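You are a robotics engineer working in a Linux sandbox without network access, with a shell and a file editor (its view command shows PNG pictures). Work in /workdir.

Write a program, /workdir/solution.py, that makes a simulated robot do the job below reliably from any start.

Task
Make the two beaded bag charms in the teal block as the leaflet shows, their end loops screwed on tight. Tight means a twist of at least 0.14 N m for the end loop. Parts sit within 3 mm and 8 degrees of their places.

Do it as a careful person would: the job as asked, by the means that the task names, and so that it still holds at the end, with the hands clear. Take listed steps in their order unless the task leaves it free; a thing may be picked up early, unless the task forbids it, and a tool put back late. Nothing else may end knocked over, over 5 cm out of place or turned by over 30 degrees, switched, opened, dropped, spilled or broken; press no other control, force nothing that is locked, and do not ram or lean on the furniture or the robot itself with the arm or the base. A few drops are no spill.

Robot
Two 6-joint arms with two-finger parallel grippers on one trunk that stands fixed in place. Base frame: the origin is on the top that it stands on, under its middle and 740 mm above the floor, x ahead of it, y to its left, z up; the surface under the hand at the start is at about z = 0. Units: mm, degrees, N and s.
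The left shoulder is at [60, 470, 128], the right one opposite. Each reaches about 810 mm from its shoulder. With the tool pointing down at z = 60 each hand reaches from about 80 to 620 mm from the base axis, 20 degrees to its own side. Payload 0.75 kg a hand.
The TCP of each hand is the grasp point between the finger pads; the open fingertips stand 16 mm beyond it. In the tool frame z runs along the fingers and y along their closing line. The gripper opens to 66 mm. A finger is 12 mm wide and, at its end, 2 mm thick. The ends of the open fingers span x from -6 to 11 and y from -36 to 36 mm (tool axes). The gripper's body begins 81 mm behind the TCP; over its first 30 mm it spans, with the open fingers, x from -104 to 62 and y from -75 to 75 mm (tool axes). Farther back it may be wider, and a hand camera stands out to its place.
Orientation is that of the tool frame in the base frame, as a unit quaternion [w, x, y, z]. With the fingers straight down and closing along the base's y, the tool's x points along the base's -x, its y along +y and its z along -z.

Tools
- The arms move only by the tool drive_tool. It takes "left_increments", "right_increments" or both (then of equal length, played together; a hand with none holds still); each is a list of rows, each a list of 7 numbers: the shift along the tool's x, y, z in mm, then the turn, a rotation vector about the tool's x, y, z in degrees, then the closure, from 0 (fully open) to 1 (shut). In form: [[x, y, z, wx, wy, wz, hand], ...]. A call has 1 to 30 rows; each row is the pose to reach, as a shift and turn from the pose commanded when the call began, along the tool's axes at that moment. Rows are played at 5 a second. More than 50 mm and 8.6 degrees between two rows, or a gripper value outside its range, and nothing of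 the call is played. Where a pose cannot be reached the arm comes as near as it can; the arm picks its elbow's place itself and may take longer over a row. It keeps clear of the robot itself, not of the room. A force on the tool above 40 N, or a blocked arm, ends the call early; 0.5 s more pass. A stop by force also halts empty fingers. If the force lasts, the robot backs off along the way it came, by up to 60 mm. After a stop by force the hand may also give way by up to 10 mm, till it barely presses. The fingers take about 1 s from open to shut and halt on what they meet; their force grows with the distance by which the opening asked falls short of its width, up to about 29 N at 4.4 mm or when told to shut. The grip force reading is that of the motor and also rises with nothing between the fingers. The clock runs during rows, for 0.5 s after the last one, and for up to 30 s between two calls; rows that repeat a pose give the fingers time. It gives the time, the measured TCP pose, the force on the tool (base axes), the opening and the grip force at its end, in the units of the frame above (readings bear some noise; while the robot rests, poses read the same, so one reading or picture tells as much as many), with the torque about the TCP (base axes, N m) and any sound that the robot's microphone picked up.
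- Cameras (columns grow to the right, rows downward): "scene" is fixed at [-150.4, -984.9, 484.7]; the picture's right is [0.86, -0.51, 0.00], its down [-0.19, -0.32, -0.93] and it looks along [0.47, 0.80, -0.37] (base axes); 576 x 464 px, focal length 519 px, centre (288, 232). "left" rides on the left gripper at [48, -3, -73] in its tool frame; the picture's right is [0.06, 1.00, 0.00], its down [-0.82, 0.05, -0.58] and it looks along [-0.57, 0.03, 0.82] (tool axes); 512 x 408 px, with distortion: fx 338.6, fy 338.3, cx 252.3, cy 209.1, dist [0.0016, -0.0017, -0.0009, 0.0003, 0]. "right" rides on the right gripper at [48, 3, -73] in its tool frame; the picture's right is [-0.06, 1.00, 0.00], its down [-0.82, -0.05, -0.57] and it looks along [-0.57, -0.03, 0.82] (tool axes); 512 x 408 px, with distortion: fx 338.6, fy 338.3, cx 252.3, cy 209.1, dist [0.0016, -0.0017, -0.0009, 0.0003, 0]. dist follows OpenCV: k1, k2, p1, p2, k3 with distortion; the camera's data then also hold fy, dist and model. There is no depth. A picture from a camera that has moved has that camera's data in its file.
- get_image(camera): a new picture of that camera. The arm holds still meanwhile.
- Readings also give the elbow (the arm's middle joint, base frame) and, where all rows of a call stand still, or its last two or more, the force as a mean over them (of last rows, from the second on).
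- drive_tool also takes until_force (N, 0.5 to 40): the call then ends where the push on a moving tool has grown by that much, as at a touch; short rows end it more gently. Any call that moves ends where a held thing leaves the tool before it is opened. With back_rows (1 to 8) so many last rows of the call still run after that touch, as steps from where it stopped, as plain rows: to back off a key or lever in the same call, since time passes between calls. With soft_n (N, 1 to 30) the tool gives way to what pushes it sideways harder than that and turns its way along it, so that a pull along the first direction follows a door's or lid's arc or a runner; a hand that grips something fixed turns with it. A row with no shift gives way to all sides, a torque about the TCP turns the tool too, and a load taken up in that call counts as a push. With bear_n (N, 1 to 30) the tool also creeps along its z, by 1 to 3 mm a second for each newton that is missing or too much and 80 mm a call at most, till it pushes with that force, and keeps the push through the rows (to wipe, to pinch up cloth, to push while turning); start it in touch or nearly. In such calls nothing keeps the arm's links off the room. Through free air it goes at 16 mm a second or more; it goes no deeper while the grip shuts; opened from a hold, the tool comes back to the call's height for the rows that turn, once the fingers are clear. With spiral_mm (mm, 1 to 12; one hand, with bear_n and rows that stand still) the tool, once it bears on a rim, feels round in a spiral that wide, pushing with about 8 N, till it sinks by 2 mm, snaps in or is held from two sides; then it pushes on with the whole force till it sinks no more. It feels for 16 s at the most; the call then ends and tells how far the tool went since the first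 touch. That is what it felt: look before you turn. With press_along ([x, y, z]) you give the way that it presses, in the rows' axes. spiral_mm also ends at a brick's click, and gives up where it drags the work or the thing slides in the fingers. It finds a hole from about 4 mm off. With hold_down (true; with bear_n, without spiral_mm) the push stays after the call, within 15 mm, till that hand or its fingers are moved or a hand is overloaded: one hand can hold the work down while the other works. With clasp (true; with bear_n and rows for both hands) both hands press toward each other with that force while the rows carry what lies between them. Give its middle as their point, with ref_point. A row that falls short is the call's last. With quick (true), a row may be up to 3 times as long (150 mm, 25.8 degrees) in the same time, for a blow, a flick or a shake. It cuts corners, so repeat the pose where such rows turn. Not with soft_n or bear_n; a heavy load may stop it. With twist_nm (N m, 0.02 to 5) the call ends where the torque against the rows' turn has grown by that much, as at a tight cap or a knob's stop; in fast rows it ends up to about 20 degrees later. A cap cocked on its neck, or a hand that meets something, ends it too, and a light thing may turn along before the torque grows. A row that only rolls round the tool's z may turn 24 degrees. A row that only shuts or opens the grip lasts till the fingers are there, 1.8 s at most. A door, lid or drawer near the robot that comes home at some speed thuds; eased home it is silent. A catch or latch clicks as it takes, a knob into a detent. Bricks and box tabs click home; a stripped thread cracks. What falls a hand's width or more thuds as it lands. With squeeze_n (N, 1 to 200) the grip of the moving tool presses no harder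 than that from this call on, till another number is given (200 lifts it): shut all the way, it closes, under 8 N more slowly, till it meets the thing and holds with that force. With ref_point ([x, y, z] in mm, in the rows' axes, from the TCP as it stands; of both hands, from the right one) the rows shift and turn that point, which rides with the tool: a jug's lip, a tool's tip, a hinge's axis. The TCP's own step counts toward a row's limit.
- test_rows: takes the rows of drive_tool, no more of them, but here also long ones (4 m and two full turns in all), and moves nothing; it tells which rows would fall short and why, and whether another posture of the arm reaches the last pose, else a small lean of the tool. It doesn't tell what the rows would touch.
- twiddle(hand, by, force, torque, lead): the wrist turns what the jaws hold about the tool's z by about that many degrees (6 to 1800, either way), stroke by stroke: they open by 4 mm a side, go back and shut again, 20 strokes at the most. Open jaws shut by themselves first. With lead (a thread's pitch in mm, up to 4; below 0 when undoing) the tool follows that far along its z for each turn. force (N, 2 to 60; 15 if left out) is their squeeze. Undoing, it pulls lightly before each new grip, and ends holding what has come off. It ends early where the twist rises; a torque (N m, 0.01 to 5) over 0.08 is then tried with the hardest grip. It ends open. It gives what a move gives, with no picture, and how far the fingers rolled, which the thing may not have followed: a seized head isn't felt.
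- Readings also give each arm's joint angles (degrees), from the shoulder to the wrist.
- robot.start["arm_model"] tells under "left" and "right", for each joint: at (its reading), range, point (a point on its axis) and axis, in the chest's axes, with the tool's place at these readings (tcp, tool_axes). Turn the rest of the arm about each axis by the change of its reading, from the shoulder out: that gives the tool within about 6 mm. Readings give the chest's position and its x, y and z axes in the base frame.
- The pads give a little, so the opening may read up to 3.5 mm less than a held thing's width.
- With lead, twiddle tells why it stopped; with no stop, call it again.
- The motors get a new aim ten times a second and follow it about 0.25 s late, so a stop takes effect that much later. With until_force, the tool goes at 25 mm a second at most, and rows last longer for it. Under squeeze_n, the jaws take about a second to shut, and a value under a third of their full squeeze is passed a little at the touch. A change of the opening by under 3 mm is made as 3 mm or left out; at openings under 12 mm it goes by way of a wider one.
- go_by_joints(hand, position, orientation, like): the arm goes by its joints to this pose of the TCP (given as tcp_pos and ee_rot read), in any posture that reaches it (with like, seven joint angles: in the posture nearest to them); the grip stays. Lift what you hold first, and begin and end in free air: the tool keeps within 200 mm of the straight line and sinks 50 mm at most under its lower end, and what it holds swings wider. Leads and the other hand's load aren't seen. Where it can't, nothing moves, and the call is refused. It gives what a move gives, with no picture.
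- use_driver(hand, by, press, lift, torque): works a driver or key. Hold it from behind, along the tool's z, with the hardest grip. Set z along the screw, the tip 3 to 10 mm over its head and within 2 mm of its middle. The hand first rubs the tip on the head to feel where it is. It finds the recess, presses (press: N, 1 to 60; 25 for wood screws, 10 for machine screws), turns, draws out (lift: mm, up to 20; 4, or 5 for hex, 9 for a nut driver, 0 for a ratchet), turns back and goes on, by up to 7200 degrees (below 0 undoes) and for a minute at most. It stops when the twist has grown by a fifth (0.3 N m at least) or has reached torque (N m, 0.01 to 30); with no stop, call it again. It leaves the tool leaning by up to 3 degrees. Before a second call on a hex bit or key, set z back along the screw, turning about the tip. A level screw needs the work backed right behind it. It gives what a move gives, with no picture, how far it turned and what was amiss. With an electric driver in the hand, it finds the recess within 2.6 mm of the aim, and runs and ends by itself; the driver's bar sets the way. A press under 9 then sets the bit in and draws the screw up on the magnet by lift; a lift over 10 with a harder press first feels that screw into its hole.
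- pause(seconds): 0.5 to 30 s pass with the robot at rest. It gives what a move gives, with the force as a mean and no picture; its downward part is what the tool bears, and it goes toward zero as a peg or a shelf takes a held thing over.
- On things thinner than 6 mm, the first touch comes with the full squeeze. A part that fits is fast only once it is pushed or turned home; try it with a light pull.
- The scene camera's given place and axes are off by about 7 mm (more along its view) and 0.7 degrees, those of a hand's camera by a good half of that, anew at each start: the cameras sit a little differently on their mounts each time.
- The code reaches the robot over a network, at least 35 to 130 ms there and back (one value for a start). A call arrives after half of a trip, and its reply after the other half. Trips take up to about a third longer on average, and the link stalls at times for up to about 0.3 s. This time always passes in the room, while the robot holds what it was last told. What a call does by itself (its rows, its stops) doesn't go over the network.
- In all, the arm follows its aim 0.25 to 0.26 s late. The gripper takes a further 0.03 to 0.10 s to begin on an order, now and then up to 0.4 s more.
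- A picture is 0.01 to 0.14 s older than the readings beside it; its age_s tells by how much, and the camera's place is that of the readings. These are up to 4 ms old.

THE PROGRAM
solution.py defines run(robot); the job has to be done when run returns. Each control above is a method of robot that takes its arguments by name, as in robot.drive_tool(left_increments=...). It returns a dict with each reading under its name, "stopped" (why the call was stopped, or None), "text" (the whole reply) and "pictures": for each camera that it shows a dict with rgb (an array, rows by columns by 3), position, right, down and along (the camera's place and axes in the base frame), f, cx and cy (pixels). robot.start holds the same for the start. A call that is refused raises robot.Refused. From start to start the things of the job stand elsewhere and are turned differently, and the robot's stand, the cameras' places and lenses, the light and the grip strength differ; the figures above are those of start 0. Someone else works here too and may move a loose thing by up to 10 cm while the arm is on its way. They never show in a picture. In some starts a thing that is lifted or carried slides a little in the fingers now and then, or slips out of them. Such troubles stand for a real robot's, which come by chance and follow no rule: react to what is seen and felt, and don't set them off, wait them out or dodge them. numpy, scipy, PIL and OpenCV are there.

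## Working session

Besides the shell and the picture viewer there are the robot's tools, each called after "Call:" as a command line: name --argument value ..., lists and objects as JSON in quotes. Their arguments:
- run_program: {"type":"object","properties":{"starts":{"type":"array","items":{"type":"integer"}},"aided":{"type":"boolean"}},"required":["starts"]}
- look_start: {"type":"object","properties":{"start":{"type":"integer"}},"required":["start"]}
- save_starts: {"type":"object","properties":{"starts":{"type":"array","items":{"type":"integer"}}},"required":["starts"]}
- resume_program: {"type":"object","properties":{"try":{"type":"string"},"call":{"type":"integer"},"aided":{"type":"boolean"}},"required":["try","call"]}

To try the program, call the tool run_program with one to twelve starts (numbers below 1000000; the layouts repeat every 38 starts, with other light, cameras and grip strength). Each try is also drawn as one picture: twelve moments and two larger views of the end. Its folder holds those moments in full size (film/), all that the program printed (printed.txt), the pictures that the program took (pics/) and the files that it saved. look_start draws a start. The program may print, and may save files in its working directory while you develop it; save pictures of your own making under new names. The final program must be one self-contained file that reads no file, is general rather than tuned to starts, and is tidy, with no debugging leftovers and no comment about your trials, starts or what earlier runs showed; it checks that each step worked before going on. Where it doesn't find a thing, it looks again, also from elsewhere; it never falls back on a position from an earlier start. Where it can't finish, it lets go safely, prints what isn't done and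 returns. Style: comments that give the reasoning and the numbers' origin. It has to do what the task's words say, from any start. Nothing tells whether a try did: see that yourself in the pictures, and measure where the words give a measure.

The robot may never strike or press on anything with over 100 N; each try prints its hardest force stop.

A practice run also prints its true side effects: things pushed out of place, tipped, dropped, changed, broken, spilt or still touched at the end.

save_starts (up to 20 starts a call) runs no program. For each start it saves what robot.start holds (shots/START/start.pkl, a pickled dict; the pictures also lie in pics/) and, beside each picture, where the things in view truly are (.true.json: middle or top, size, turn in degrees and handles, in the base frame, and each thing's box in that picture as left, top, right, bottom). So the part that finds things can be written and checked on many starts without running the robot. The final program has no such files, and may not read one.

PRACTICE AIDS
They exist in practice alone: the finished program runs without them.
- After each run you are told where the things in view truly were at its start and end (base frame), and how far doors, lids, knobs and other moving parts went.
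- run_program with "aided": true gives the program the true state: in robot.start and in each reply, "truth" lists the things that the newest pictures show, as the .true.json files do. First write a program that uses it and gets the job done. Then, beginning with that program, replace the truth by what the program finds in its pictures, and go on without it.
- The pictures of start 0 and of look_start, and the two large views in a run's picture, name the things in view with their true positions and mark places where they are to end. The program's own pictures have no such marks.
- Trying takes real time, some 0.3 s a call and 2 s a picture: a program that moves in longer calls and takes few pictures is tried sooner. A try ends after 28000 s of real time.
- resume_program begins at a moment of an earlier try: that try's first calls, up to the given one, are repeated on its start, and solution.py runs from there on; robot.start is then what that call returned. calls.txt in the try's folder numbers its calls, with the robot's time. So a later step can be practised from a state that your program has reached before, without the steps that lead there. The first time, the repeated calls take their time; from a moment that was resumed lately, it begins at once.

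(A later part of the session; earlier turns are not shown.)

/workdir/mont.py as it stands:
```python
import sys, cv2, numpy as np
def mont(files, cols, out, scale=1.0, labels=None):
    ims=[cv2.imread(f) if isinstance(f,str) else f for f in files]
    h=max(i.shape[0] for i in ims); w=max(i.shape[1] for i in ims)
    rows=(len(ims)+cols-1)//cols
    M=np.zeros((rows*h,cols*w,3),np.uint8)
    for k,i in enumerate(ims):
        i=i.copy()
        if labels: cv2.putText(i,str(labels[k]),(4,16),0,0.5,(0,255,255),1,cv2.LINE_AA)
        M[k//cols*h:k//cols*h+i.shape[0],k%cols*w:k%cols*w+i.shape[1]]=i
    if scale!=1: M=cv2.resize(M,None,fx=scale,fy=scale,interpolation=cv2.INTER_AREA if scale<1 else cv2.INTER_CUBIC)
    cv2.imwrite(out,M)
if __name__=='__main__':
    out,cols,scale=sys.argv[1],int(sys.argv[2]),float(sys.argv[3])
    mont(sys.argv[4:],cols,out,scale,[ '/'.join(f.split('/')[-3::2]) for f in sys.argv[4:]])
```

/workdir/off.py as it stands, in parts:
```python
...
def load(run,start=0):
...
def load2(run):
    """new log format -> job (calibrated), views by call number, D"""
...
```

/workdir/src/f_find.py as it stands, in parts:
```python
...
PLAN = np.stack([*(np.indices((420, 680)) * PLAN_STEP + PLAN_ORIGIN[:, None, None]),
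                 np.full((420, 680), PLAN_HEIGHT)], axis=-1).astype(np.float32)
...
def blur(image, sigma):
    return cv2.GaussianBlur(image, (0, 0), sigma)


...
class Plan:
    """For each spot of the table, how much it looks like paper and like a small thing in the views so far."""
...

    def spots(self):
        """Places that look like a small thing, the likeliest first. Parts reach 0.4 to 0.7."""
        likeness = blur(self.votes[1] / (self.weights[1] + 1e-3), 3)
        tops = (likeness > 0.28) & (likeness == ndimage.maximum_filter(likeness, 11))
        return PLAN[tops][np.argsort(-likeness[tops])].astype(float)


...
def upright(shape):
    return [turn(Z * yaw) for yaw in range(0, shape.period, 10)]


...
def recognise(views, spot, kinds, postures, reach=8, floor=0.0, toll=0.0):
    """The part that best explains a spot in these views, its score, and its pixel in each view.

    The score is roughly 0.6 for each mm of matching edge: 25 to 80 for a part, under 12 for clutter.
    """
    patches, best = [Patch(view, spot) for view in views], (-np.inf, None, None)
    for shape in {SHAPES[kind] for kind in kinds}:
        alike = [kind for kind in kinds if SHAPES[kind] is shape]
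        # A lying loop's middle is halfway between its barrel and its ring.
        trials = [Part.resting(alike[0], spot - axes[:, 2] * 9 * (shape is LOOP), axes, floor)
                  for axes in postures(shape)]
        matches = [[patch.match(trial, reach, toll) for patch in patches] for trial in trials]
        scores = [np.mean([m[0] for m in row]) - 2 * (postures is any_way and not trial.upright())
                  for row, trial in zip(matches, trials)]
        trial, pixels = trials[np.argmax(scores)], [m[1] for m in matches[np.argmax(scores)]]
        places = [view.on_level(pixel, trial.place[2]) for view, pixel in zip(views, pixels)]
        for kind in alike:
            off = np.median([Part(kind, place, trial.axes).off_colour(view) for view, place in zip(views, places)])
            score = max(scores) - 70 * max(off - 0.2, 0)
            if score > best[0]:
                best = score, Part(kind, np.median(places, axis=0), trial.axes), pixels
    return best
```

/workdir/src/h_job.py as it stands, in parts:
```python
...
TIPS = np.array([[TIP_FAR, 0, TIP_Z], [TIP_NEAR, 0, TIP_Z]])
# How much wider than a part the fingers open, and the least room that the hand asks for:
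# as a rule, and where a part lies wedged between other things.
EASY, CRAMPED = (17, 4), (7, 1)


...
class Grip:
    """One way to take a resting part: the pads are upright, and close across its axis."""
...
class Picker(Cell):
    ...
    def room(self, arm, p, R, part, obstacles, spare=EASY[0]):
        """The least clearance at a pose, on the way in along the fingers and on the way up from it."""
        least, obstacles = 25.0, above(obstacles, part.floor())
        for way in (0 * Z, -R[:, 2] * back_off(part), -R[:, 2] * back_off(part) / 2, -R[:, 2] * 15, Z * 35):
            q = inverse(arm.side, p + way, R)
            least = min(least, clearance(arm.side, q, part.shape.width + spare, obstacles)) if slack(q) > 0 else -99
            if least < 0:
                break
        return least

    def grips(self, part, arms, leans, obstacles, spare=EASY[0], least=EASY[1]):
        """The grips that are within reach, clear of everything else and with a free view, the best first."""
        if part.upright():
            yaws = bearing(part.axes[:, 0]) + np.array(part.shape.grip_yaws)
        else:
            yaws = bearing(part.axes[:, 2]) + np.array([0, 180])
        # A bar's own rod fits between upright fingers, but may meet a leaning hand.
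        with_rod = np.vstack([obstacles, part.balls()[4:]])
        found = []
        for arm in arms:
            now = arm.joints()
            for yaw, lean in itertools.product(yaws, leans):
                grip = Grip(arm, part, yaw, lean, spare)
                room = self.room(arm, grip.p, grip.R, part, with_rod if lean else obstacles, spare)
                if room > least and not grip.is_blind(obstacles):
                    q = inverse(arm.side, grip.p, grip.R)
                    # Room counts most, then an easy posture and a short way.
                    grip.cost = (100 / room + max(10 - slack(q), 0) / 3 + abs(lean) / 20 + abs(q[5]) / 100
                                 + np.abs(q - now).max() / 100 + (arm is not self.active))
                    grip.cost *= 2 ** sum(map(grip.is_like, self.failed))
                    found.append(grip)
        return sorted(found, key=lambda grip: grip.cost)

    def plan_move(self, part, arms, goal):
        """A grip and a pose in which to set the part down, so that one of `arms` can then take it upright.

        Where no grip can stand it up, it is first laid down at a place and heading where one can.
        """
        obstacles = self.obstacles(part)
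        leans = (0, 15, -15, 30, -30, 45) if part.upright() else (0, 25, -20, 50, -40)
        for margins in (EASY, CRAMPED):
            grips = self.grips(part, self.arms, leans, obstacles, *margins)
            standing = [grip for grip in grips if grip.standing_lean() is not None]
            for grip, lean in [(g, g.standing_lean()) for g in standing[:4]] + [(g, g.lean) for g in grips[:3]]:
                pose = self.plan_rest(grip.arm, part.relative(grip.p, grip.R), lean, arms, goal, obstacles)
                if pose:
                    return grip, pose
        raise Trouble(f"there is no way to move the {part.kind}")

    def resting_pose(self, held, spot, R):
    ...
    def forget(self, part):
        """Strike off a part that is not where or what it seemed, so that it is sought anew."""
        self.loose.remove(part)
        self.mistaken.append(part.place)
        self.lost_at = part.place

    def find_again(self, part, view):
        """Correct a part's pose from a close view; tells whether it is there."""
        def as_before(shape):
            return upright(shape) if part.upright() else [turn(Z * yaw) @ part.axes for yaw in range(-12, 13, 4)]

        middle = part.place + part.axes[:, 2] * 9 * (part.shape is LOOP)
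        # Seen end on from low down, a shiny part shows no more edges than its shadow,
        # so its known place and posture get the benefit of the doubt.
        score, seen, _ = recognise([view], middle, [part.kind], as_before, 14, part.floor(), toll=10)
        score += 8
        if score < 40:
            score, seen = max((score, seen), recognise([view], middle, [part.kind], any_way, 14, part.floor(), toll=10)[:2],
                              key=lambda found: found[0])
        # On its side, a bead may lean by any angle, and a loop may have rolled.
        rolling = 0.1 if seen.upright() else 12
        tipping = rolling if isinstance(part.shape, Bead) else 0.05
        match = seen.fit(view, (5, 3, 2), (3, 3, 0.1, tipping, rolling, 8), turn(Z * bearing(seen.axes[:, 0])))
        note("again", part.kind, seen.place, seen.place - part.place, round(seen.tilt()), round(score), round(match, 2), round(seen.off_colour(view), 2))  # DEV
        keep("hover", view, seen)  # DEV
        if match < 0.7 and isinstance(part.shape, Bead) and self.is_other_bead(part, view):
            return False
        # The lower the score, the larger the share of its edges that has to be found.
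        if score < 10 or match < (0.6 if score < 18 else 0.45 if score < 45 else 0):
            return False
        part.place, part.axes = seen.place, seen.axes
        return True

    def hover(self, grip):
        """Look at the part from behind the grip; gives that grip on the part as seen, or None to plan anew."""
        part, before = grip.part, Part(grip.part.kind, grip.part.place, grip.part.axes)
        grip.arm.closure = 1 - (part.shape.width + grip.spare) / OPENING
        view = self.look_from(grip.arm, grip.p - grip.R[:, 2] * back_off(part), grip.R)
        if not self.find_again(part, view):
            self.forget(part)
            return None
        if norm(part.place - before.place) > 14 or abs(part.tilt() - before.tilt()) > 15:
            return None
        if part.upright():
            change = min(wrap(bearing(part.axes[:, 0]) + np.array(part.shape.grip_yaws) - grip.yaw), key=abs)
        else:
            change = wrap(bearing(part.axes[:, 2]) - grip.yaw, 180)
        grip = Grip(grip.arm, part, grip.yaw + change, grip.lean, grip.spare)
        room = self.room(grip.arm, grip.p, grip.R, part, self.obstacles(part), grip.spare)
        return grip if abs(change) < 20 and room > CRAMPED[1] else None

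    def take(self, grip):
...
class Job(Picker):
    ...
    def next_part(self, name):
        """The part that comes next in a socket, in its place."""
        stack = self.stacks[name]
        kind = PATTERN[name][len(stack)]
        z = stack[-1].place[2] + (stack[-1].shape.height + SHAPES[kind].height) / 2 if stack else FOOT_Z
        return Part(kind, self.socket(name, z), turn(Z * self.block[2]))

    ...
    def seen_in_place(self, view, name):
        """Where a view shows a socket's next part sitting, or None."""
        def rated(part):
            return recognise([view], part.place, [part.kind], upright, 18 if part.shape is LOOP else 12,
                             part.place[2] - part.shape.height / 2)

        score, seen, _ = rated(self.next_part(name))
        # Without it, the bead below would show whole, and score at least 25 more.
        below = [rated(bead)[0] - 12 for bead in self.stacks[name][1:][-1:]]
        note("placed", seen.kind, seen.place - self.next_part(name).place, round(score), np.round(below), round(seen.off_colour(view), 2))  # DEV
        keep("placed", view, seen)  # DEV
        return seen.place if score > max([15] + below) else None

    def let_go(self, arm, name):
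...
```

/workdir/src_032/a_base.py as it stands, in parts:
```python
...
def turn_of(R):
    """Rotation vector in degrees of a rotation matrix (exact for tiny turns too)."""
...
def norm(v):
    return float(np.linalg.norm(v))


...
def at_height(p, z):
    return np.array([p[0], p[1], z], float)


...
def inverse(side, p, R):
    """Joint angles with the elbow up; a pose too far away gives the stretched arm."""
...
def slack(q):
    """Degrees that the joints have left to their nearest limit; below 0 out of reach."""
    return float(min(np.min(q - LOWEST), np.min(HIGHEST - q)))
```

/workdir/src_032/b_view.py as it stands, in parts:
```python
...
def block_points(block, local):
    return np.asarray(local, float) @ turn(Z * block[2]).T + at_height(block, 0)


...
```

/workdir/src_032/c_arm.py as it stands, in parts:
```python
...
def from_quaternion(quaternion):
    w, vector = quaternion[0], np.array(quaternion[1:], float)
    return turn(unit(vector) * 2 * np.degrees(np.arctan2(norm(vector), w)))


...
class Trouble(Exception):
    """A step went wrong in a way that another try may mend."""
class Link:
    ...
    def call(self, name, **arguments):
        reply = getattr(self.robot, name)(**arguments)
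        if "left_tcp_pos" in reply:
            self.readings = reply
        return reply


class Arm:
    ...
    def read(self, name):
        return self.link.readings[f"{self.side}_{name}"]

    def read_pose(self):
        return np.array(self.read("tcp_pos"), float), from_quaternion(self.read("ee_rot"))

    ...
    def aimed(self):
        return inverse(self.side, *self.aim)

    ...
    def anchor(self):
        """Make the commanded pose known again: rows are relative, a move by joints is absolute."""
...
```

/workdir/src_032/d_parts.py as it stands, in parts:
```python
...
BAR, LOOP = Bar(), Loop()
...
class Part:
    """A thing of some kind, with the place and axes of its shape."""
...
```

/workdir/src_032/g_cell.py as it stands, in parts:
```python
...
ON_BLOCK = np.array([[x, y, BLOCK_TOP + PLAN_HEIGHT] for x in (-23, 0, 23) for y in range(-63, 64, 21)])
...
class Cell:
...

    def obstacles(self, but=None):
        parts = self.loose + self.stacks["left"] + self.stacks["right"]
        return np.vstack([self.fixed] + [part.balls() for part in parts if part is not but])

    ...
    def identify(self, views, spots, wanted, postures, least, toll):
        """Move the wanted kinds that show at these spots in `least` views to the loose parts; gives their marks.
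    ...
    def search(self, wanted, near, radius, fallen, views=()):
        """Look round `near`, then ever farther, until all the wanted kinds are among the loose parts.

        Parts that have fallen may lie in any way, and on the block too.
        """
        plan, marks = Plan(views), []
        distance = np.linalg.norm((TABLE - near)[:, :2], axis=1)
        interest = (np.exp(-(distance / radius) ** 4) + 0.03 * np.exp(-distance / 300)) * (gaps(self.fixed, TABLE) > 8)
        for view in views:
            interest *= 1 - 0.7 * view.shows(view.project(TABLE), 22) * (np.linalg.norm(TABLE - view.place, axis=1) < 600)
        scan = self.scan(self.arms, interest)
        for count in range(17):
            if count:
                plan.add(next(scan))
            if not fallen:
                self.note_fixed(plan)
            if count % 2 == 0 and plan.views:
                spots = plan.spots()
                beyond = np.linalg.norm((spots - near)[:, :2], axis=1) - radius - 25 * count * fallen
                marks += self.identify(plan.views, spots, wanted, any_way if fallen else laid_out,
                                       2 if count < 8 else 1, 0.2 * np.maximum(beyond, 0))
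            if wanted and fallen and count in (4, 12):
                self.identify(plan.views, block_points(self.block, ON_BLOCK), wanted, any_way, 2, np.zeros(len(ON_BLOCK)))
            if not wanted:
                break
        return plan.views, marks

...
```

View /workdir/tmp/k.png

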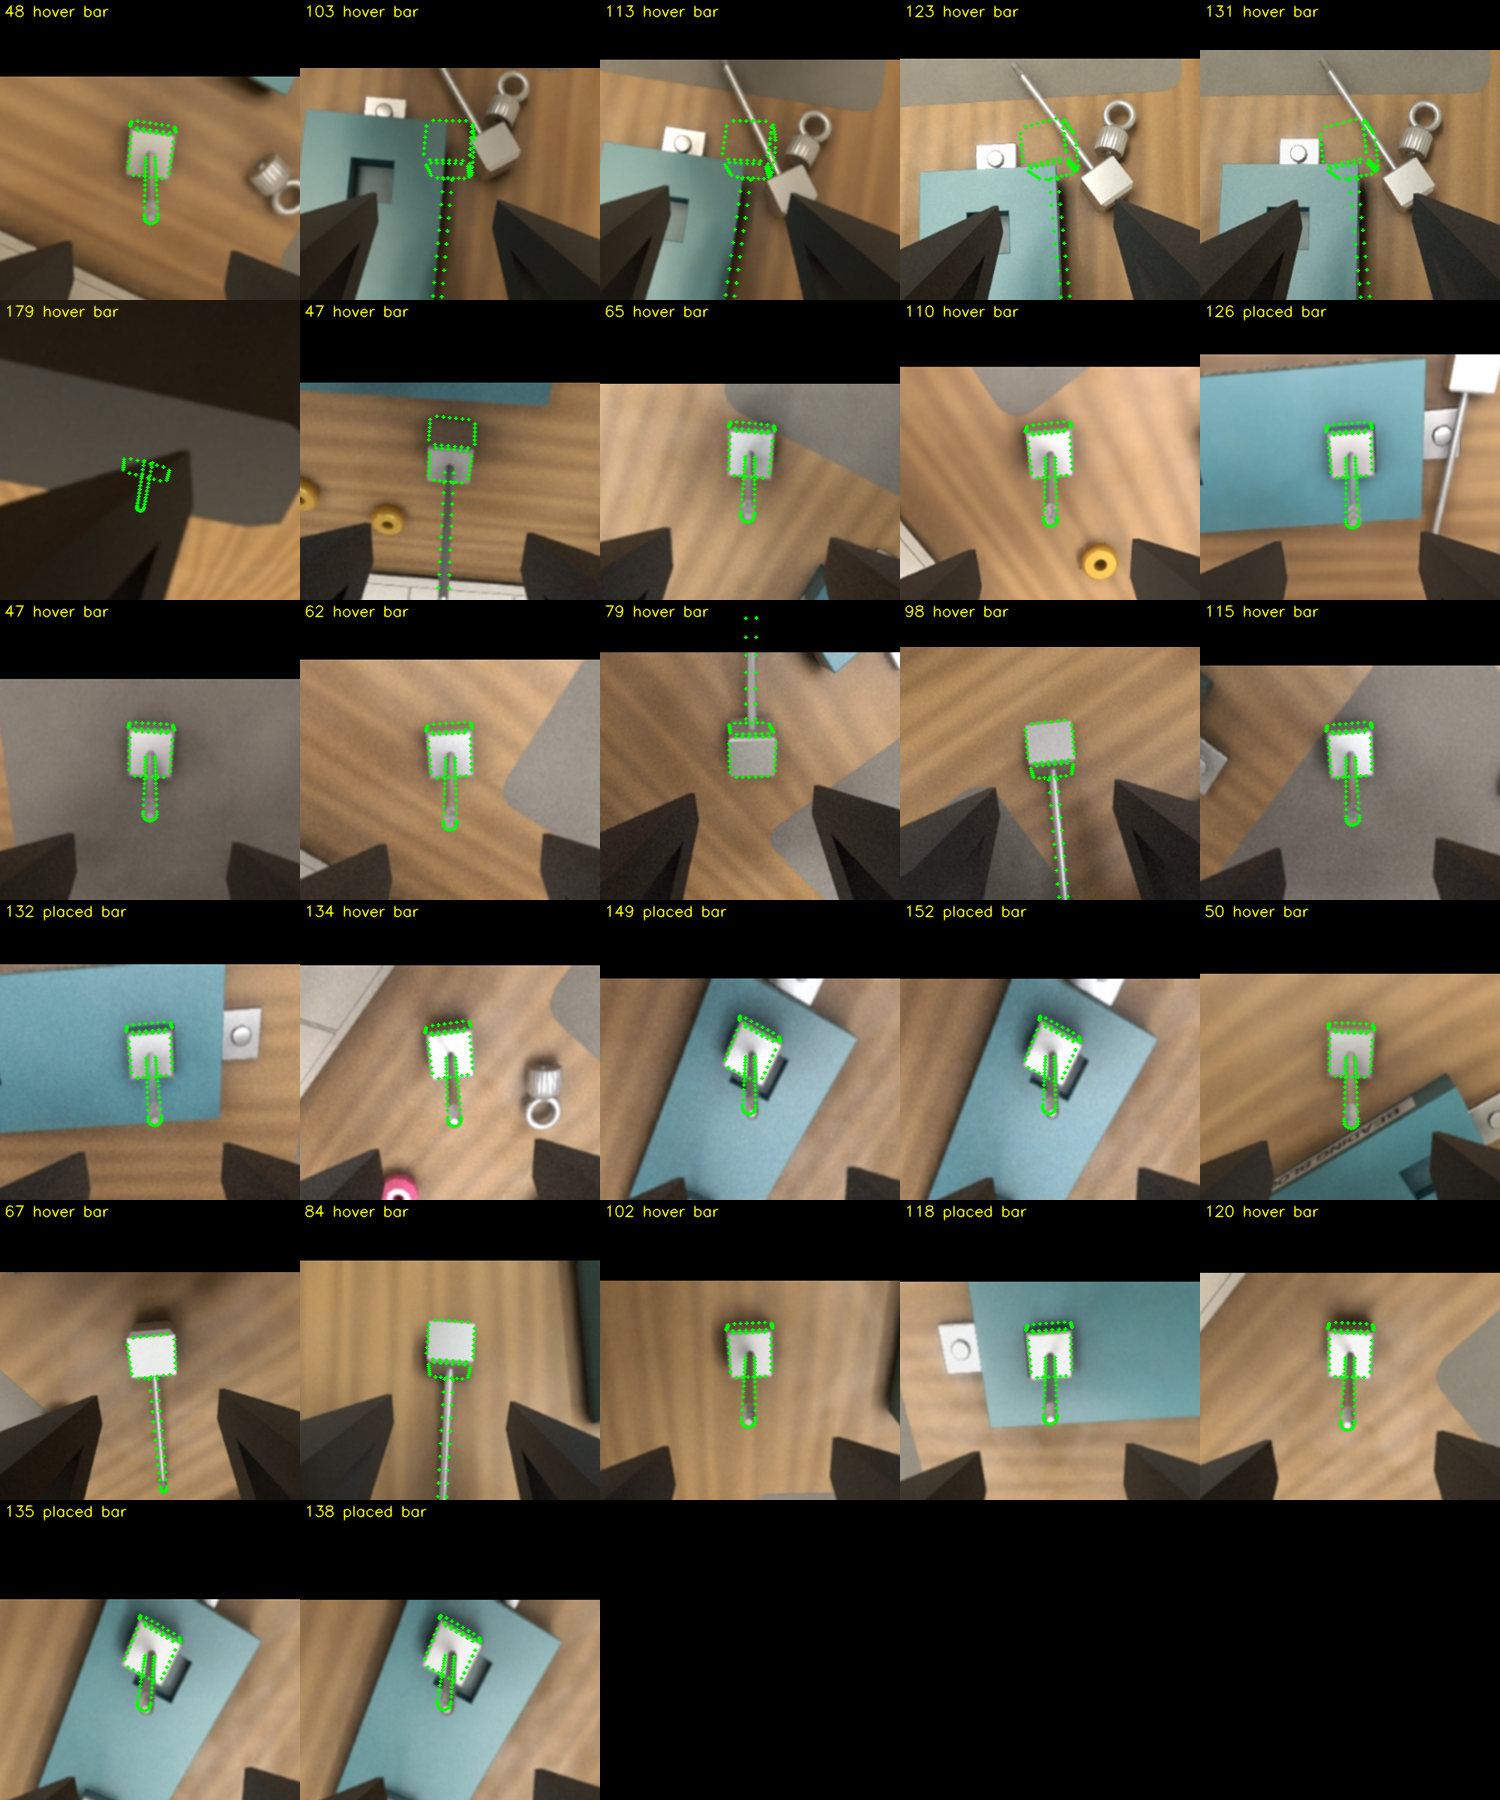

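```bash
cd /workdir; cat src/c_arm.py src/e_room.py; grep -h "placed bar" runs/0[23][0-9]_start*/notes.txt | grep -v "^$" | sed 's/.*\[\(.*\)\] [0-9]* \[\].*/\1/' | awk '{d=sqrt($1*$1+$2*$2); print d}' | sort -n | tail -9 | tr '\n' ' '
```

```text
# ---------------------------------------------------------------- the arms

OPENING = 66.0
# Fitted to 600 approaches in free air, in degrees: how far each joint sags for a mm of
# lever, its friction, and the friction that each degree of sag adds. 0.6 mm is left over.
GIVE = np.array([0, 0.002, 0.00148, 0.0077, 0.005, 0])
FRICTION = np.array([0.134, 0.171, 0.304, 0.134, 0.185, 0.141])
LOAD_FRICTION = np.array([0, 0.544, 0.235, 0.13, 0.13, 0])
ROLL_STIFFNESS = 0.14       # N m for each degree that the last joint trails, by the torque readings


def from_quaternion(quaternion):
    w, vector = quaternion[0], np.array(quaternion[1:], float)
    return turn(unit(vector) * 2 * np.degrees(np.arctan2(norm(vector), w)))


def to_quaternion(R):
    vector = turn_of(R)
    half = np.radians(norm(vector)) / 2
    return [float(v) for v in (np.cos(half), *(unit(vector) * np.sin(half)))]


class Trouble(Exception):
    """A step went wrong in a way that another try may mend."""


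class Link:
    """The robot, with its newest readings."""

    def __init__(self, robot):
        self.robot, self.readings = robot, robot.start

    def call(self, name, **arguments):
        reply = getattr(self.robot, name)(**arguments)
        if "left_tcp_pos" in reply:
            self.readings = reply
        return reply


class Arm:
    """One arm in true coordinates: its readings plus the calibrated joint offsets."""

    def __init__(self, link, side):
        self.link, self.side = link, side
        self.closure = 0.0
        self.held = None                            # the part in the fingers, in tool axes
        self.aim = self.read_pose()                 # the commanded pose, in the readings' terms
        self.lens = View(link.robot.start["pictures"][side])
        p, R = self.aim
        self.given_mount = R.T @ (self.lens.place - p), R.T @ self.lens.axes
        self.correct(np.zeros(12))
        self.open_width, self.fingertips = self.read("width"), None
        self.lens.arm, self.lens.width = self, self.open_width
        self.lens.mask_fingers()

    def correct(self, errors):
        self.errors, self.offsets = errors, errors[:6]
        self.mount = self.given_mount[0] + errors[6:9], self.given_mount[1] @ turn(errors[9:])

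    def read(self, name):
        return self.link.readings[f"{self.side}_{name}"]

    def read_pose(self):
        return np.array(self.read("tcp_pos"), float), from_quaternion(self.read("ee_rot"))

    def joints(self):
        """The read joint angles; the read pose gives them more finely than their own readings."""
        q = np.delete(self.read("joint angles"), 2) * MIRROR[self.side]
        p, R = self.read_pose()
        for _ in range(2):
            now, axes = forward(self.side, q)[:2]
            weights = np.repeat([1, 2.0], 3)
            J = jacobian(self.side, q) * weights[:, None]
            q = q + np.linalg.solve(J.T @ J + 0.5 * np.eye(6), J.T @ (np.r_[p - now, turn_of(R @ axes.T)] * weights))
        return q

    def pose(self):
        return forward(self.side, self.joints() + self.offsets)[:2]

    def solve(self, p, R):
        """The joint readings at which the tool truly has this pose."""
        return inverse(self.side, p, R) - self.offsets

    def look(self):
        view = View(self.link.call("get_image", camera=self.side)["pictures"][self.side], self.joints())
        view.arm, view.width = self, self.read("width")
        self.locate(view)
        view.mask_fingers()
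        return view

    def locate(self, view):
        view.tool = p, R = forward(self.side, view.q + self.offsets)[:2]
        view.place, view.axes = p + R @ self.mount[0], R @ self.mount[1]

    def play(self, path, hold=1, **options):
        """Command a list of joint vectors, one a row unless a step is longer than a row may be."""
        poses = [self.aim]
        for before, q in zip([self.aimed(), *path], path):
            p, R = forward(self.side, q)[:2]
            pieces = int(max(norm(p - poses[-1][0]) / 45, norm(turn_of(poses[-1][1].T @ R)) / 7.8)) + 1
            poses += [forward(self.side, step)[:2] for step in np.linspace(before, q, pieces + 1)[1:]]
        poses = poses[1:] + poses[-1:] * hold
        while poses:
            p, R = self.aim
            rows = []
            for place, axes in poses[:30]:
                rotation = turn_of(R.T @ axes)
                if rows and norm(rotation) > 150:       # a rotation vector flips at half a turn
                    break
                rows.append([*map(float, R.T @ (place - p)), *map(float, rotation), self.closure])
            reply = self.link.call("drive_tool", **{f"{self.side}_increments": rows}, **options)
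            self.aim, poses = poses[len(rows) - 1], poses[len(rows):]
            if reply["stopped"]:
                self.anchor()
                raise Trouble(reply["stopped"])

    def aimed(self):
        return inverse(self.side, *self.aim)

    def lag(self, q, way):
        """How far weight and friction leave the joints off their command, after they turned `way` (-1 to 1)."""
        _, R, places, axes = forward(self.side, q)
        hand = 50 * R[:, 2]
        forearm = hand + places[4] - places[2]
        whole = forearm + 1.43 * (places[2] - places[1])
        sag = GIVE * np.sum(axes * np.cross(Z, [whole, whole, forearm, hand, hand, hand]), 1)
        return sag - way * (FRICTION + LOAD_FRICTION * np.abs(sag))

    def follow(self, path, **options):
        """Take the joints along a path, each commanded past its goal by its lag."""
        commands, before, run = [], self.joints(), np.zeros(6)
        for q in path:
            change = q - before
            run = np.where(run * change < 0, 0, run) + change       # the turn since the last reversal
            commands.append(q - self.lag(q, np.clip(12 * run, -1, 1)))
            before = q
        self.play(commands, **options)

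    def glide(self, goal, **options):
        """Go to the joint vector `goal`, all joints in proportion."""
        start = self.joints()
        probes = [forward(self.side, q)[:2] for q in np.linspace(start, goal, 13)]
        rows = 12 * max(max(norm(b[0] - a[0]) / 32, norm(turn_of(a[1].T @ b[1])) / 7.2)
                        for a, b in zip(probes, probes[1:]))
        self.follow(np.linspace(start, goal, int(rows) + 2)[1:], **options)

    def line(self, p, R, step=25.0, **options):
        """Go straight to a true pose, by `step` mm a row."""
        start, axes = self.pose()
        rotation = turn_of(R @ axes.T)
        rows = int(max(norm(p - start) / step, norm(rotation) / 6)) + 1
        self.follow([self.solve(start + t * (p - start), turn(t * rotation) @ axes)
                     for t in np.arange(1, rows + 1) / rows], **options)

    def lower(self, p, R, step):
        """Go down to a pose; gives the mm by which something has stopped the hand short of it.

        At long reach, friction alone may leave the hand 4 mm short. The force then
        reads under 4 N, and the rest of the way is asked for once more.
        """
        goal = p
        for _ in range(3):
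            self.line(goal, R, step)
            short = self.pose()[0][2] - p[2]
            if short < 1.5 or self.read("contact_force")[2] > 6.5:
                break
            goal = goal - Z * short
        return short

    def rise(self, height):
        """Go straight up to this height, or as far as the joints allow."""
        p, R = self.pose()
        reached = itertools.takewhile(lambda z: slack(inverse(self.side, at_height(p, z), R)) > -3,
                                      np.linspace(p[2], max(height, p[2]), 12))
        self.line(at_height(p, max(reached, default=p[2])), R, hold=2)

    def rest_at(self, p, R):
        """Command a pose with no allowance for friction, as the joints creep on while the hand works."""
        q = self.solve(p, R)
        self.play([q - self.lag(q, 0)], hold=0)

    def roll(self, angle, **options):
        """Turn the hand clockwise about the middle of its pads, by the wrist alone: the arm keeps its push."""
        start = self.aimed()
        R, wrist = forward(self.side, start)[1], jacobian(self.side, start)[:2, 3:5]
        self.play([start + np.r_[0, 0, 0, np.linalg.solve(wrist, (R @ (X - heading(step)))[:2] * PAD_X), step]
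                   for step in np.linspace(0, angle, int(abs(angle) / 7.5) + 2)[1:]], **options)

    def twist(self):
        """The torque on the last joint in N m: the mean of its noisy reading and of what the joint's lag implies."""
        read = self.read("torque") @ -self.read_pose()[1][:, 2]
        return (read + ROLL_STIFFNESS * (self.aimed()[5] - self.joints()[5])) / 2

    def set_opening(self, width, **options):
        self.closure = float(np.clip(1 - width / OPENING, 0, 1))
        self.play([self.aimed()], **options)

    def holding(self):
        """Whether the part is still in the fingers; the pads give, so the opening reads up to 3.5 mm less."""
        return self.held is not None and self.read("width") > self.held.shape.width - 5

    def anchor(self):
        """Make the commanded pose known again: rows are relative, a move by joints is absolute."""
        q = self.joints()
        self.aim = p, R = forward(self.side, q - self.lag(q, 0))[:2]
        try:
            self.link.call("go_by_joints", hand=self.side, position=p.tolist(), orientation=to_quaternion(R),
                           like=self.read("joint angles"))
        except self.link.robot.Refused:
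            self.aim = self.read_pose()

    def settle(self, p, within=0.4, tries=4):
        """Take out the sideways error with the two wrist joints, which stick the least."""
        extra = np.zeros(6)
        for _ in range(tries):
            q = self.joints()
            error = (p - self.pose()[0])[:2]
            if norm(error) < within:
                break
            step = np.zeros(6)
            step[3:5] = np.linalg.solve(jacobian(self.side, q + self.offsets)[:2, 3:5], error)
            self.follow([q + step + extra * (extra * step > 0)], hold=0)
            extra[3:5] += 0.5 * (q + step - self.joints())[3:5]      # a joint that stuck gets more next time
        return norm((p - self.pose()[0])[:2])


# ------------------------------------------------------------- calibration

# Spreads of an arm's joint offsets, its camera's shift and its camera's turn, from the task's figures.
ARM_SPREAD = np.array([1.5, 1.5, 1.5, 3, 3, 3, 3.5, 3.5, 3.5, 0.4, 0.4, 0.4])
# A picture is trusted no more than the readings tell the camera's pose: 0.4 mm and 0.12 degrees.
POSE_NOISE = np.repeat([0.4, 0.12], 3)


def sight_block(view, block, reaches):
    """Note in the view where its camera stood relative to the block, and how surely."""
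    information = fit_block(view, block, SOCKET_Y, reaches, (15, 5), 0.75)
    if information is not None:
        back = turn(-Z * block[2])
        weight = np.linalg.inv(np.linalg.inv(information + 1e-4 * np.eye(6)) + np.diag(POSE_NOISE ** 2))
        view.sighting = back @ (view.place - at_height(block, 0)), back @ view.axes, np.linalg.cholesky(weight).T
    view.arm.locate(view)


def calibrate(arms, views, block, marks=()):
    """Joint offsets and camera mounts of both arms, and the block's place, all at once.

    The block's sightings give each camera's true poses, the fingertips tie the
    camera to its fingers, and each mark (a height, and a list of views and
    pixels) is a part on the table that all of those rays have to meet.
    """
    def residuals(x):
        own = x[3:].reshape(len(arms), -1)
        found = [(own / ARM_SPREAD).ravel()]
        for arm, errors in zip(arms, own):
            arm.correct(errors)
            corners = [[tip, side * arm.open_width / 2, TIP_Z] for side in (-1, 1) for tip in (TIP_FAR, TIP_NEAR)]
            found.append((arm.lens.project(corners, arm.mount)[range(4), [0, 1, 0, 1]] - arm.fingertips) / 0.4)
        for view in views:
            view.arm.locate(view)
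            if view.sighting:
                place, axes = block_points(x[:3], view.sighting[0]), turn(Z * x[2]) @ view.sighting[1]
                found.append(view.sighting[2] @ np.r_[axes.T @ (view.place - place), turn_of(axes.T @ view.axes)])
        for height, rays in marks:
            points = np.array([view.on_level(pixel, height) for view, pixel in rays])
            meeting = np.average(points, axis=0, weights=[view.scale(points[0]) ** 2 for view, _ in rays])
            found += [(view.project(meeting) - pixel) / 0.9 for view, pixel in rays]
        return np.concatenate(found)

    fit = least_squares(residuals, np.r_[block, np.ravel([arm.errors for arm in arms])],
                        loss="soft_l1", f_scale=2, xtol=1e-4, max_nfev=25)
    residuals(fit.x)
    for view in views + [arm.lens for arm in arms]:
        view.mask_fingers()
    calibrate.fit = fit  # DEV
    return fit.x[:3]


# ------------------------------------------------------------ keeping clear

# Boxes round the hand (low and high corners, tool axes), traced in scene pictures:
# the fingers' rail, the camera, the housing opposite it, and the motor with the wrist.
BODY = np.array([[[-36, -75, -100], [26, 75, -75]], [[38, -16, -96], [63, 16, -69]],
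                 [[-108, -23, -137], [-60, 23, -92]], [[-60, -32, -230], [40, 32, -96]]], float)
# The same for a finger, slice by slice, and its carriage; y counts from the pad.
SLICES = np.array([[[-5, 0, 6], [12, 6, 16]], [[-7, 0, -9], [16, 12, 6]], [[-12, 0, -27], [21, 18, -9]],
                   [[-20, 0, -45], [27, 26, -27]], [[-30, 0, -75], [30, 42, -45]]], float)
CORNERS = np.array([corner for box in BODY for corner in itertools.product(*box.T)])
FOREARM_RADIUS = 35.0


def gaps(obstacles, points):
    """Distance from each point to the nearest obstacle."""
    return np.array([np.min(np.linalg.norm(obstacles[:, :3] - p, axis=1) - obstacles[:, 3]) for p in points])


def above(obstacles, floor):
    """The obstacles that matter for work on a surface at this height."""
    return obstacles[obstacles[:, 2] > floor - 5]


def robot_balls():
    """The trunk with its pole, which leans back, and each arm's plate and turret."""
    found = [balls(ring_of(20) * (radius - 12) + Z * z, 13) for radius, z in ((50, 12), (50, 32), (45, 50), (31, 70), (31, 88))]
    found.append(balls(np.linspace([0, 0, 90], [-110, 0, 450], 24), 24))
    for shoulder in SHOULDER.values():
        found.append(balls(at_height(shoulder, 5) + ring_of(24) * 88, 18))
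        found.append(balls([at_height(shoulder, z) for z in (30, 60, 100)], [76, 76, 66]))
    return np.vstack(found)


def wall_ball(block):
    """The wall as one huge ball: the block is screwed down 400 mm in front of it.

    A block that is not yet found is taken to be as near as the trunk lets it be.
    """
    return balls([(95 if block is None else block[0]) + 395 + 1e5, 0, 300], 1e5)


def block_balls(block):
    """The block and the screwed-down tab at each of its ends."""
    body = [[x, y, 13] for x in (-24, 0, 24) for y in np.linspace(-64, 64, 13)]
    tabs = [[0, y, -3] for y in (-88, 88)]
    return np.vstack([balls(block_points(block, body), 13), balls(block_points(block, tabs), 14)])


def clearance(side, q, width, obstacles):
    """Least gap in mm between the obstacles or the table and the hand or forearm."""
    p, R, places, _ = forward(side, q)
    finger = SLICES + Y * width / 2
    boxes = np.concatenate([BODY, finger, finger * [1, -1, 1]])
    local = (obstacles[:, :3] - p) @ R
    near = np.linalg.norm(local + Z * 100, axis=1) < obstacles[:, 3] + 200
    outside = np.abs(local[near, None] - boxes.mean(1)) - np.ptp(boxes, axis=1) / 2
    hand = np.linalg.norm(np.maximum(outside, 0), axis=2) + np.minimum(outside.max(2), 0) - obstacles[near, 3:]
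    elbow, forearm = places[2], places[4] - places[2]
    share = np.clip((obstacles[:, :3] - elbow) @ forearm / (forearm @ forearm), 0, 1)
    arm = np.linalg.norm(obstacles[:, :3] - elbow - share[:, None] * forearm, axis=1) - obstacles[:, 3]
    return min(hand.min(initial=99), arm.min() - FOREARM_RADIUS, p[2] + (CORNERS @ R[2]).min())
168.716 169.118 170.074 170.473 183.831 197.96 216.123 256.267 284.529 
```

```bash
cd /workdir; tail -12 runs/035_start7/notes.txt | cut -c1-200; tail -14 runs/035_start7/calls.txt | cut -c1-200; cat > z9.py <<'E'
from off import *
D=pickle.load(open('runs/035_start7/log.pkl','rb'))
for c,n,r,aims,h in D['trace'][-9:]:
    print(c,n,r['stopped'],[ (np.array(r[s+'_tcp_pos']),np.array(r[s+'_joint angles'])) for s in('left',)],aims[0][0],inverse('left',*aims[0]),np.array(r['right_tcp_pos']))
E
python3 z9.py; grep -h "placed bar" runs/02[5-9]_start*/notes.txt runs/03[0-3]_start*/notes.txt | sed 's/.*placed bar \[\([^]]*\)\].*/\1/' | awk '{d=sqrt($1*$1+$2*$2); print d}' | sort -n | tail -6 | tr '\n' ' '
```

```text
    reply = self.link.call("drive_tool", **{f"{self.side}_increments": rows}, **options)
  File "solution.py", line 1962, in _logged
    r=_call(self,name,**a); CALLS[0]+=1
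  File "solution.py", line 368, in call
    reply = getattr(self.robot, name)(**arguments)
           ~~~~~~~~~~~~^^
Refused: row 15 steps farther than a row can; nothing moved

174 488.0 s drive_tool
175 490.0 s drive_tool
176 490.1 s get_image
177 496.4 s drive_tool
178 497.1 s drive_tool
179 497.2 s get_image
180 502.5 s drive_tool
181 502.6 s get_image
182 504.6 s drive_tool
183 509.4 s drive_tool
184 512.1 s drive_tool
185 512.2 s get_image
186 514.9 s drive_tool
187 515.0 s get_image
174 drive_tool None [(array([250.8, 278.2, 304.6]), array([ 43.3, -16.2,   0. ,  92.5,   2.6, 102.2, -53.7]))] [320.1  380.51 313.01] [-26.52 -17.5   92.66  10.55  99.96 -71.74] [ 248.4 -428.1  309.9]
175 drive_tool None [(array([227.4, 257.4, 305.5]), array([ 47.9, -16.1,   0. ,  92.4,   5.4, 102.4, -83.3]))] [249.58 276.69 309.25] [-43.61 -16.54  91.84  -2.7  102.18  53.74] [ 248.4 -428.1  310. ]
177 drive_tool None [(array([-116.5,  381.5,   90.9]), array([ 129.8,   -4. ,    0. ,  131.7,   23.4,   83.9, -136. ]))] [227.24 256.95 310.14] [-47.71 -16.3   91.58  -5.78 102.64  83.52] [ 248.1 -428.3  309.9]
178 drive_tool None [(array([-116.4,  384.1,   89.8]), array([ 130. ,   -4. ,    0. ,  132.2,   23.7,   83.7, -136.5]))] [-114.15  451.51   68.38] [-143.42   -2.17  138.4   -26.81   80.72  144.83] [ 248.  -428.3  309.8]
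180 drive_tool None [(array([174.7, 332.9, 388.5]), array([  46.3,  -28. ,    0. ,   84.3,    3.8,  118.8, -142.6]))] [-89.4  508.66  51.76] [-155.86   -0.32  144.44  -29.56   77.92  152.84] [ 247.8 -428.1  309.7]
182 drive_tool None [(array([177.8, 403.4, 432. ]), array([  14.7,  -32.4,    0. ,   77.1,   12.2,  125.7, -141.5]))] [137.07 257.85 313.24] [-69.46 -19.88  94.03  -0.69 110.69 152.45] [ 247.7 -428.2  309.7]
183 drive_tool None [(array([207.3, 333.9, 413.7]), array([ 45.3, -27.9,   0. ,  79.7,  -2.8, 113. ,  29.9]))] [228.63 336.62 363.39] [-38.11 -21.95  85.28  -0.28 115.57  37.54] [ 247.6 -428.2  309.8]
184 drive_tool None [(array([228.5, 306.4, 403.3]), array([ 49.8, -24.1,   0. ,  79.9,  -7. , 108.4,  97.2]))] [293.68 363.9  325.13] [ -27.48  -14.2    86.64    4.22  111.5  -100.15] [ 247.5 -428.3  309.8]
186 drive_tool None [(array([146.8, 387.6, 438.5]), array([  8.7, -37.3,   0. ,  79.8,  24.9, 125.6,  11.4]))] [318.29 382.67 307.08] [ -22.92  -10.88   87.22    6.15  109.75 -159.16] [ 247.4 -428.3  309.8]
1.74929 1.74929 1.74929 1.74929 2.19317 2.37697 
```

```bash
cd /workdir; cat > z9.py <<'E'
from off import *
R=[]
for f in sorted(glob.glob('runs/0[23][0-9]_start*/log.pkl')):
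    if int(f[5:8])<29: continue
    T=pickle.load(open(f,'rb'))['trace']
    for a,b in zip(T,T[1:]):
        if a[1]!='drive_tool' or a[2]['stopped']: continue
        for i,s in enumerate(('left','right')):
            p,A=b[3][i]
            if norm(p-a[3][i][0])>1e-6: R.append((round(norm(p-a[2][s+'_tcp_pos']),1),round(norm(turn_of(A.T@from_quaternion(a[2][s+'_ee_rot']))),1),f[5:16],a[0],s))
print(len(R),np.percentile([r[0] for r in R],[50,99,99.9]),np.percentile([r[1] for r in R],[50,99,99.9]))
for r in sorted(R,reverse=True)[:20]: print(r)
print([r for r in sorted(R,key=lambda r:-r[1]) if r[2]!='035_start7/'][:6])
E
python3 z9.py
```

```text
14147 [ 8.7  27.3  32.47] [1.3 2.9 3.3]
(152.1, 89.3, '035_start7/', 184, 'left')
(133.0, 33.8, '035_start7/', 178, 'left')
(127.3, 89.4, '035_start7/', 183, 'left')
(112.7, 32.8, '035_start7/', 180, 'left')
(108.4, 89.1, '035_start7/', 182, 'left')
(73.6, 18.3, '035_start7/', 177, 'left')
(35.8, 3.3, '032_start34', 502, 'left')
(34.7, 3.0, '032_start34', 506, 'left')
(34.6, 3.3, '032_start31', 53, 'left')
(34.2, 3.2, '033_start35', 484, 'left')
(33.7, 3.1, '032_start31', 54, 'left')
(33.6, 3.5, '033_start10', 325, 'right')
(33.0, 3.1, '031_start27', 278, 'right')
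(33.0, 2.9, '029_start17', 407, 'right')
(32.5, 2.8, '033_start37', 297, 'right')
(32.3, 3.1, '032_start32', 365, 'left')
(32.3, 3.1, '030_start23', 332, 'left')
(32.0, 3.0, '032_start32', 298, 'right')
(31.8, 3.1, '031_start27', 279, 'right')
(31.7, 3.3, '033_start10', 93, 'right')
[(33.6, 3.5, '033_start10', 325, 'right'), (28.1, 3.4, '029_start14', 500, 'right'), (27.5, 3.3, '031_start25', 150, 'right'), (34.6, 3.3, '032_start31', 53, 'left'), (35.8, 3.3, '032_start34', 502, 'left'), (27.1, 3.3, '033_start10', 220, 'right')]
```

```bash
cd /workdir; python3 - <<'E'
def sub(p,a,b):
    s=open(p).read(); assert s.count(a)==1,(p,a,s.count(a)); open(p,'w').write(s.replace(a,b))
sub('src/c_arm.py','''            reply = self.link.call("drive_tool", **{f"{self.side}_increments": rows}, **options)
            self.aim, poses = poses[len(rows) - 1], poses[len(rows):]
            if reply["stopped"]:
                self.anchor()
                raise Trouble(reply["stopped"])
''','''            try:
                stopped = self.link.call("drive_tool", **{f"{self.side}_increments": rows})["stopped"]
            except self.link.robot.Refused as refusal:
                stopped = str(refusal)
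            self.aim, poses = poses[len(rows) - 1], poses[len(rows):]
            # Weight and friction alone leave the tool up to 36 mm and 3.5 degrees off its command.
            place, axes = self.read_pose()
            if stopped or norm(place - self.aim[0]) > 55 or norm(turn_of(axes.T @ self.aim[1])) > 8:
                self.anchor()
                raise Trouble(stopped or "the arm could not follow")
''')
sub('src/f_find.py','''    def spots(self):
        """Places that look like a small thing, the likeliest first. Parts reach 0.4 to 0.7."""
        likeness = blur(self.votes[1] / (self.weights[1] + 1e-3), 3)
        tops = (likeness > 0.28) & (likeness == ndimage.maximum_filter(likeness, 11))
        return PLAN[tops][np.argsort(-likeness[tops])].astype(float)
''','''    def spots(self, dense=False):
        """Places that look like a small thing: parts reach 0.4 to 0.7.

        Things that touch each other make one blot, which `dense` covers with a place every 12 mm.
        """
        likeness = blur(self.votes[1] / (self.weights[1] + 1e-3), 3)
        if dense:
            return PLAN[::6, ::6][likeness[::6, ::6] > 0.25].astype(float)
        return PLAN[(likeness > 0.28) & (likeness == ndimage.maximum_filter(likeness, 11))].astype(float)
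''')
sub('src/f_find.py','''        scores = [np.mean([m[0] for m in row]) - 2 * (postures is any_way and not trial.upright())
                  for row, trial in zip(matches, trials)]
''','''        # Upright gets the benefit of the doubt; any long straight edge scores 20 or more as a lying bar.
        doubt = (postures is any_way) * (20 if shape is BAR else 2)
        scores = [np.mean([m[0] for m in row]) - doubt * (not trial.upright()) for row, trial in zip(matches, trials)]
''')
sub('src/g_cell.py','''                spots = plan.spots()
''','''                spots = plan.spots(dense=fallen and count in (4, 12))
''')
sub('src/h_job.py','''        if score < 10 or match < (0.6 if score < 18 else 0.45 if score < 45 else 0):''','''        if score < 10 or match < (0.6 if score < 18 else 0.45 if score < 45 or part.shape is BAR else 0):''')
sub('src/h_job.py','''        return seen.place if score > max([15] + below) else None
''','''        # A bar that has fallen may stand on the socket's rim; a seated one is seen within 2.5 mm.
        astray = seen.shape is BAR and norm(seen.place - self.next_part(name).place) > 4.5
        return seen.place if score > max([15] + below) and not astray else None
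''')
sub('src/h_job.py','''        raise Trouble(f"there is no way to move the {part.kind}")
''','''        self.forget(part)
        raise Trouble(f"there is no way to move the {part.kind}")
''')
E
grep -n "options" src/*.py; grep -h "again bar" runs/02[5-9]_start*/notes.txt runs/03[0-5]_start*/notes.txt | awk '{print $(NF-1), $(NF-2), $(NF-3)}' | sort -n | head -14 | tr '\n' ';'
cat > z10.py <<'E'
from off import *
for run,lo,hi,near,st in (('035_start7',57,101,[288,93,0],None),('035_start2',74,106,[213,70,0],None),('035_start0',145,153,[271,-138,0],132)):
    job,V,D=load2(run); S=D['states'][st or min(D['states'])]
    job.fixed=S['fixed']; job.loose=[Part(*p) for p in S['loose']]; job.stacks={n:[Part(*p) for p in s] for n,s in S['stacks'].items()}
    bars=[p for p in job.loose if p.kind=='bar']; job.loose.remove(max(bars,key=lambda p:p.place[1]))
    views=[V[c] for c in sorted(V) if lo<c<=hi][:4]; plan=Plan(views); near=np.array(near,float)
    for dense in (False,True):
        t=time.time(); spots=plan.spots(dense); beyond=np.linalg.norm((spots-near)[:,:2],axis=1)-230
        w=['bar']; job.identify(views,spots,w,any_way,2,0.2*np.maximum(beyond,0)); print(run,dense,len(spots),w,round(time.time()-t,1))
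        if not w: break
    if w:
        job.identify(views,block_points(job.block,ON_BLOCK),w,any_way,2,np.zeros(len(ON_BLOCK)))
    if not w:
        part=job.loose[-1]
        try:
            g,rest=job.plan_move(part,job.arms,at_height(job.block,24)); print(g.arm.side,g.yaw,g.lean,g.spare,g.cost,rest[0])
        except Trouble as e: print(e)
E
python3 z10.py
```

```text
src/c_arm.py:97:    def play(self, path, hold=1, **options):
src/c_arm.py:136:    def follow(self, path, **options):
src/c_arm.py:144:        self.play(commands, **options)
src/c_arm.py:146:    def glide(self, goal, **options):
src/c_arm.py:152:        self.follow(np.linspace(start, goal, int(rows) + 2)[1:], **options)
src/c_arm.py:154:    def line(self, p, R, step=25.0, **options):
src/c_arm.py:160:                     for t in np.arange(1, rows + 1) / rows], **options)
src/c_arm.py:189:    def roll(self, angle, **options):
src/c_arm.py:194:                   for step in np.linspace(0, angle, int(abs(angle) / 7.5) + 2)[1:]], **options)
src/c_arm.py:201:    def set_opening(self, width, **options):
src/c_arm.py:203:        self.play([self.aimed()], **options)
src/g_cell.py:89:        options = [option for arm in arms for option in self.lookouts(arm)]
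src/g_cell.py:90:        while options:
src/g_cell.py:91:            effort = [np.abs(q - arm.joints()).max() + 200 * (arm is not self.active) for arm, _, _, q, _ in options]
src/g_cell.py:92:            gains = np.array([option[4] for option in options]) @ interest
src/g_cell.py:93:            arm, p, R, _, shown = options.pop(np.argmax(gains / (600 + np.array(effort))))
0.0 -3 90;0.22 61 90;0.25 11 90;0.25 9 90;0.29 59 90;0.32 27 90;0.35 49 90;0.49 100 0;0.49 100 0;0.56 108 0;0.57 67 0;0.57 72 90;0.57 91 0;0.62 66 0;035_start7 False 28 ['bar'] 0.4
found bar [266.87 125.97  10.  ] 90 85 4
035_start7 True 172 [] 16.3
there is no way to move the bar
035_start2 False 20 ['bar'] 1.7
found bar [283.04  55.91  10.  ] 90 78 4
035_start2 True 133 [] 27.0
there is no way to move the bar
035_start0 False 6 ['bar'] 0.0
035_start0 True 37 ['bar'] 1.7
found bar [ 271.62 -140.98   34.  ] 0 64 2
right 90.0 0 17 6.158994783723535 [ 161.51 -123.94   28.  ]
```

```bash
cd /workdir; python3 - <<'E'
def sub(p,a,b):
    s=open(p).read(); assert s.count(a)==1,(p,a,s.count(a)); open(p,'w').write(s.replace(a,b))
h='src/h_job.py'
sub(h,'''0.45 if score < 45 or part.shape is BAR else 0):''','''0.45 if score < 45 else 0.4 * (part.shape is BAR)):''')
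sub(h,'''# How much wider than a part the fingers open, and the least room that the hand asks for:
# as a rule, and where a part lies wedged between other things.
EASY, CRAMPED = (17, 4), (7, 1)
''','''# How much wider than a part the fingers open, and the least room that the hand asks for: as a rule,
# between other things, and against them, where the fingertips' boxes are 4 mm thicker than need be.
EASY, CRAMPED, WEDGED = (17, 4), (7, 1), (5, -3)
''')
sub(h,'''            if least < 0:
                break
''','''            if least < WEDGED[1]:
                break
''')
sub(h,'''                    grip.cost = (100 / room + max(10 - slack(q), 0) / 3 + abs(lean) / 20 + abs(q[5]) / 100
                                 + np.abs(q - now).max() / 100 + (arm is not self.active))
                    grip.cost *= 2 ** sum(map(grip.is_like, self.failed))
''','''                    grip.cost = (100 / (room - min(least, 0)) + max(10 - slack(q), 0) / 3 + abs(lean) / 20
                                 + abs(q[5]) / 100 + np.abs(q - now).max() / 100 + (arm is not self.active))
                    grip.cost *= 2 ** sum(map(grip.is_like, self.failed))
                    grip.obstacles, grip.least = obstacles, least
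''')
sub(h,'''        for margins in (EASY, CRAMPED):
            grips = self.grips(part, self.arms, leans, obstacles, *margins)
''','''        # As a last resort, the fingers may nudge other loose parts aside.
        for margins, heeded in ((EASY, obstacles), (CRAMPED, obstacles), (WEDGED, self.obstacles(*self.loose))):
            grips = self.grips(part, self.arms, leans, heeded, *margins)
''')
sub(h,'''        grip = Grip(grip.arm, part, grip.yaw + change, grip.lean, grip.spare)
        room = self.room(grip.arm, grip.p, grip.R, part, self.obstacles(part), grip.spare)
        return grip if abs(change) < 20 and room > CRAMPED[1] else None
''','''        better = Grip(grip.arm, part, grip.yaw + change, grip.lean, grip.spare)
        room = self.room(grip.arm, better.p, better.R, part, grip.obstacles, grip.spare)
        return better if abs(change) < 20 and room > min(grip.least, CRAMPED[1]) else None
''')
sub('src/g_cell.py','''    def obstacles(self, but=None):''','''    def obstacles(self, *but):''')
sub('src/g_cell.py','''if part is not but])''','''if part not in but])''')
c='src/c_arm.py'
s=open(c).read()
s=s.replace('hold=1, **options)','hold=1)').replace('path, **options)','path, hold=1)').replace('commands, **options)','commands, hold)')
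s=s.replace('goal, **options)','goal, hold=1)').replace('[1:], **options)','[1:], hold)').replace('step=25.0, **options)','step=25.0, hold=1)').replace('rows], **options)','rows], hold)')
s=s.replace('angle, **options)','angle, hold=1)').replace('[1:]], **options)','[1:]], hold)').replace('width, **options)','width)').replace('[self.aimed()], **options)','[self.aimed()])')
open(c,'w').write(s)
E
grep -n "options\|set_opening(" src/[a-e]*.py src/h_job.py | cut -c1-130; python3 z10.py
```

```text
src/c_arm.py:201:    def set_opening(self, width):
src/h_job.py:209:        arm.set_opening(0)
src/h_job.py:259:        arm.set_opening(part.shape.width + EASY[0])
src/h_job.py:300:            arm.set_opening(max(arm.read("width") + 12, 36))
src/h_job.py:531:            arm.set_opening(34)
src/h_job.py:538:            arm.set_opening(0)
src/h_job.py:585:        arm.set_opening(goal.shape.width + 12)
035_start7 False 28 ['bar'] 0.6
found bar [266.87 125.97  10.  ] 90 85 4
035_start7 True 172 [] 22.7
right 124.0 25 5 22.988378092976955 [91.83 98.81 23.32]
035_start2 False 20 ['bar'] 3.0
found bar [283.04  55.91  10.  ] 90 78 4
035_start2 True 133 [] 37.6
right -8.000000000000028 50 5 44.336466162743825 [209.54  69.7   21.15]
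035_start0 False 6 ['bar'] 0.0
035_start0 True 37 ['bar'] 2.6
found bar [ 271.62 -140.98   34.  ] 0 64 2
right 90.0 0 17 6.158994783723535 [ 161.51 -123.94   28.  ]
```

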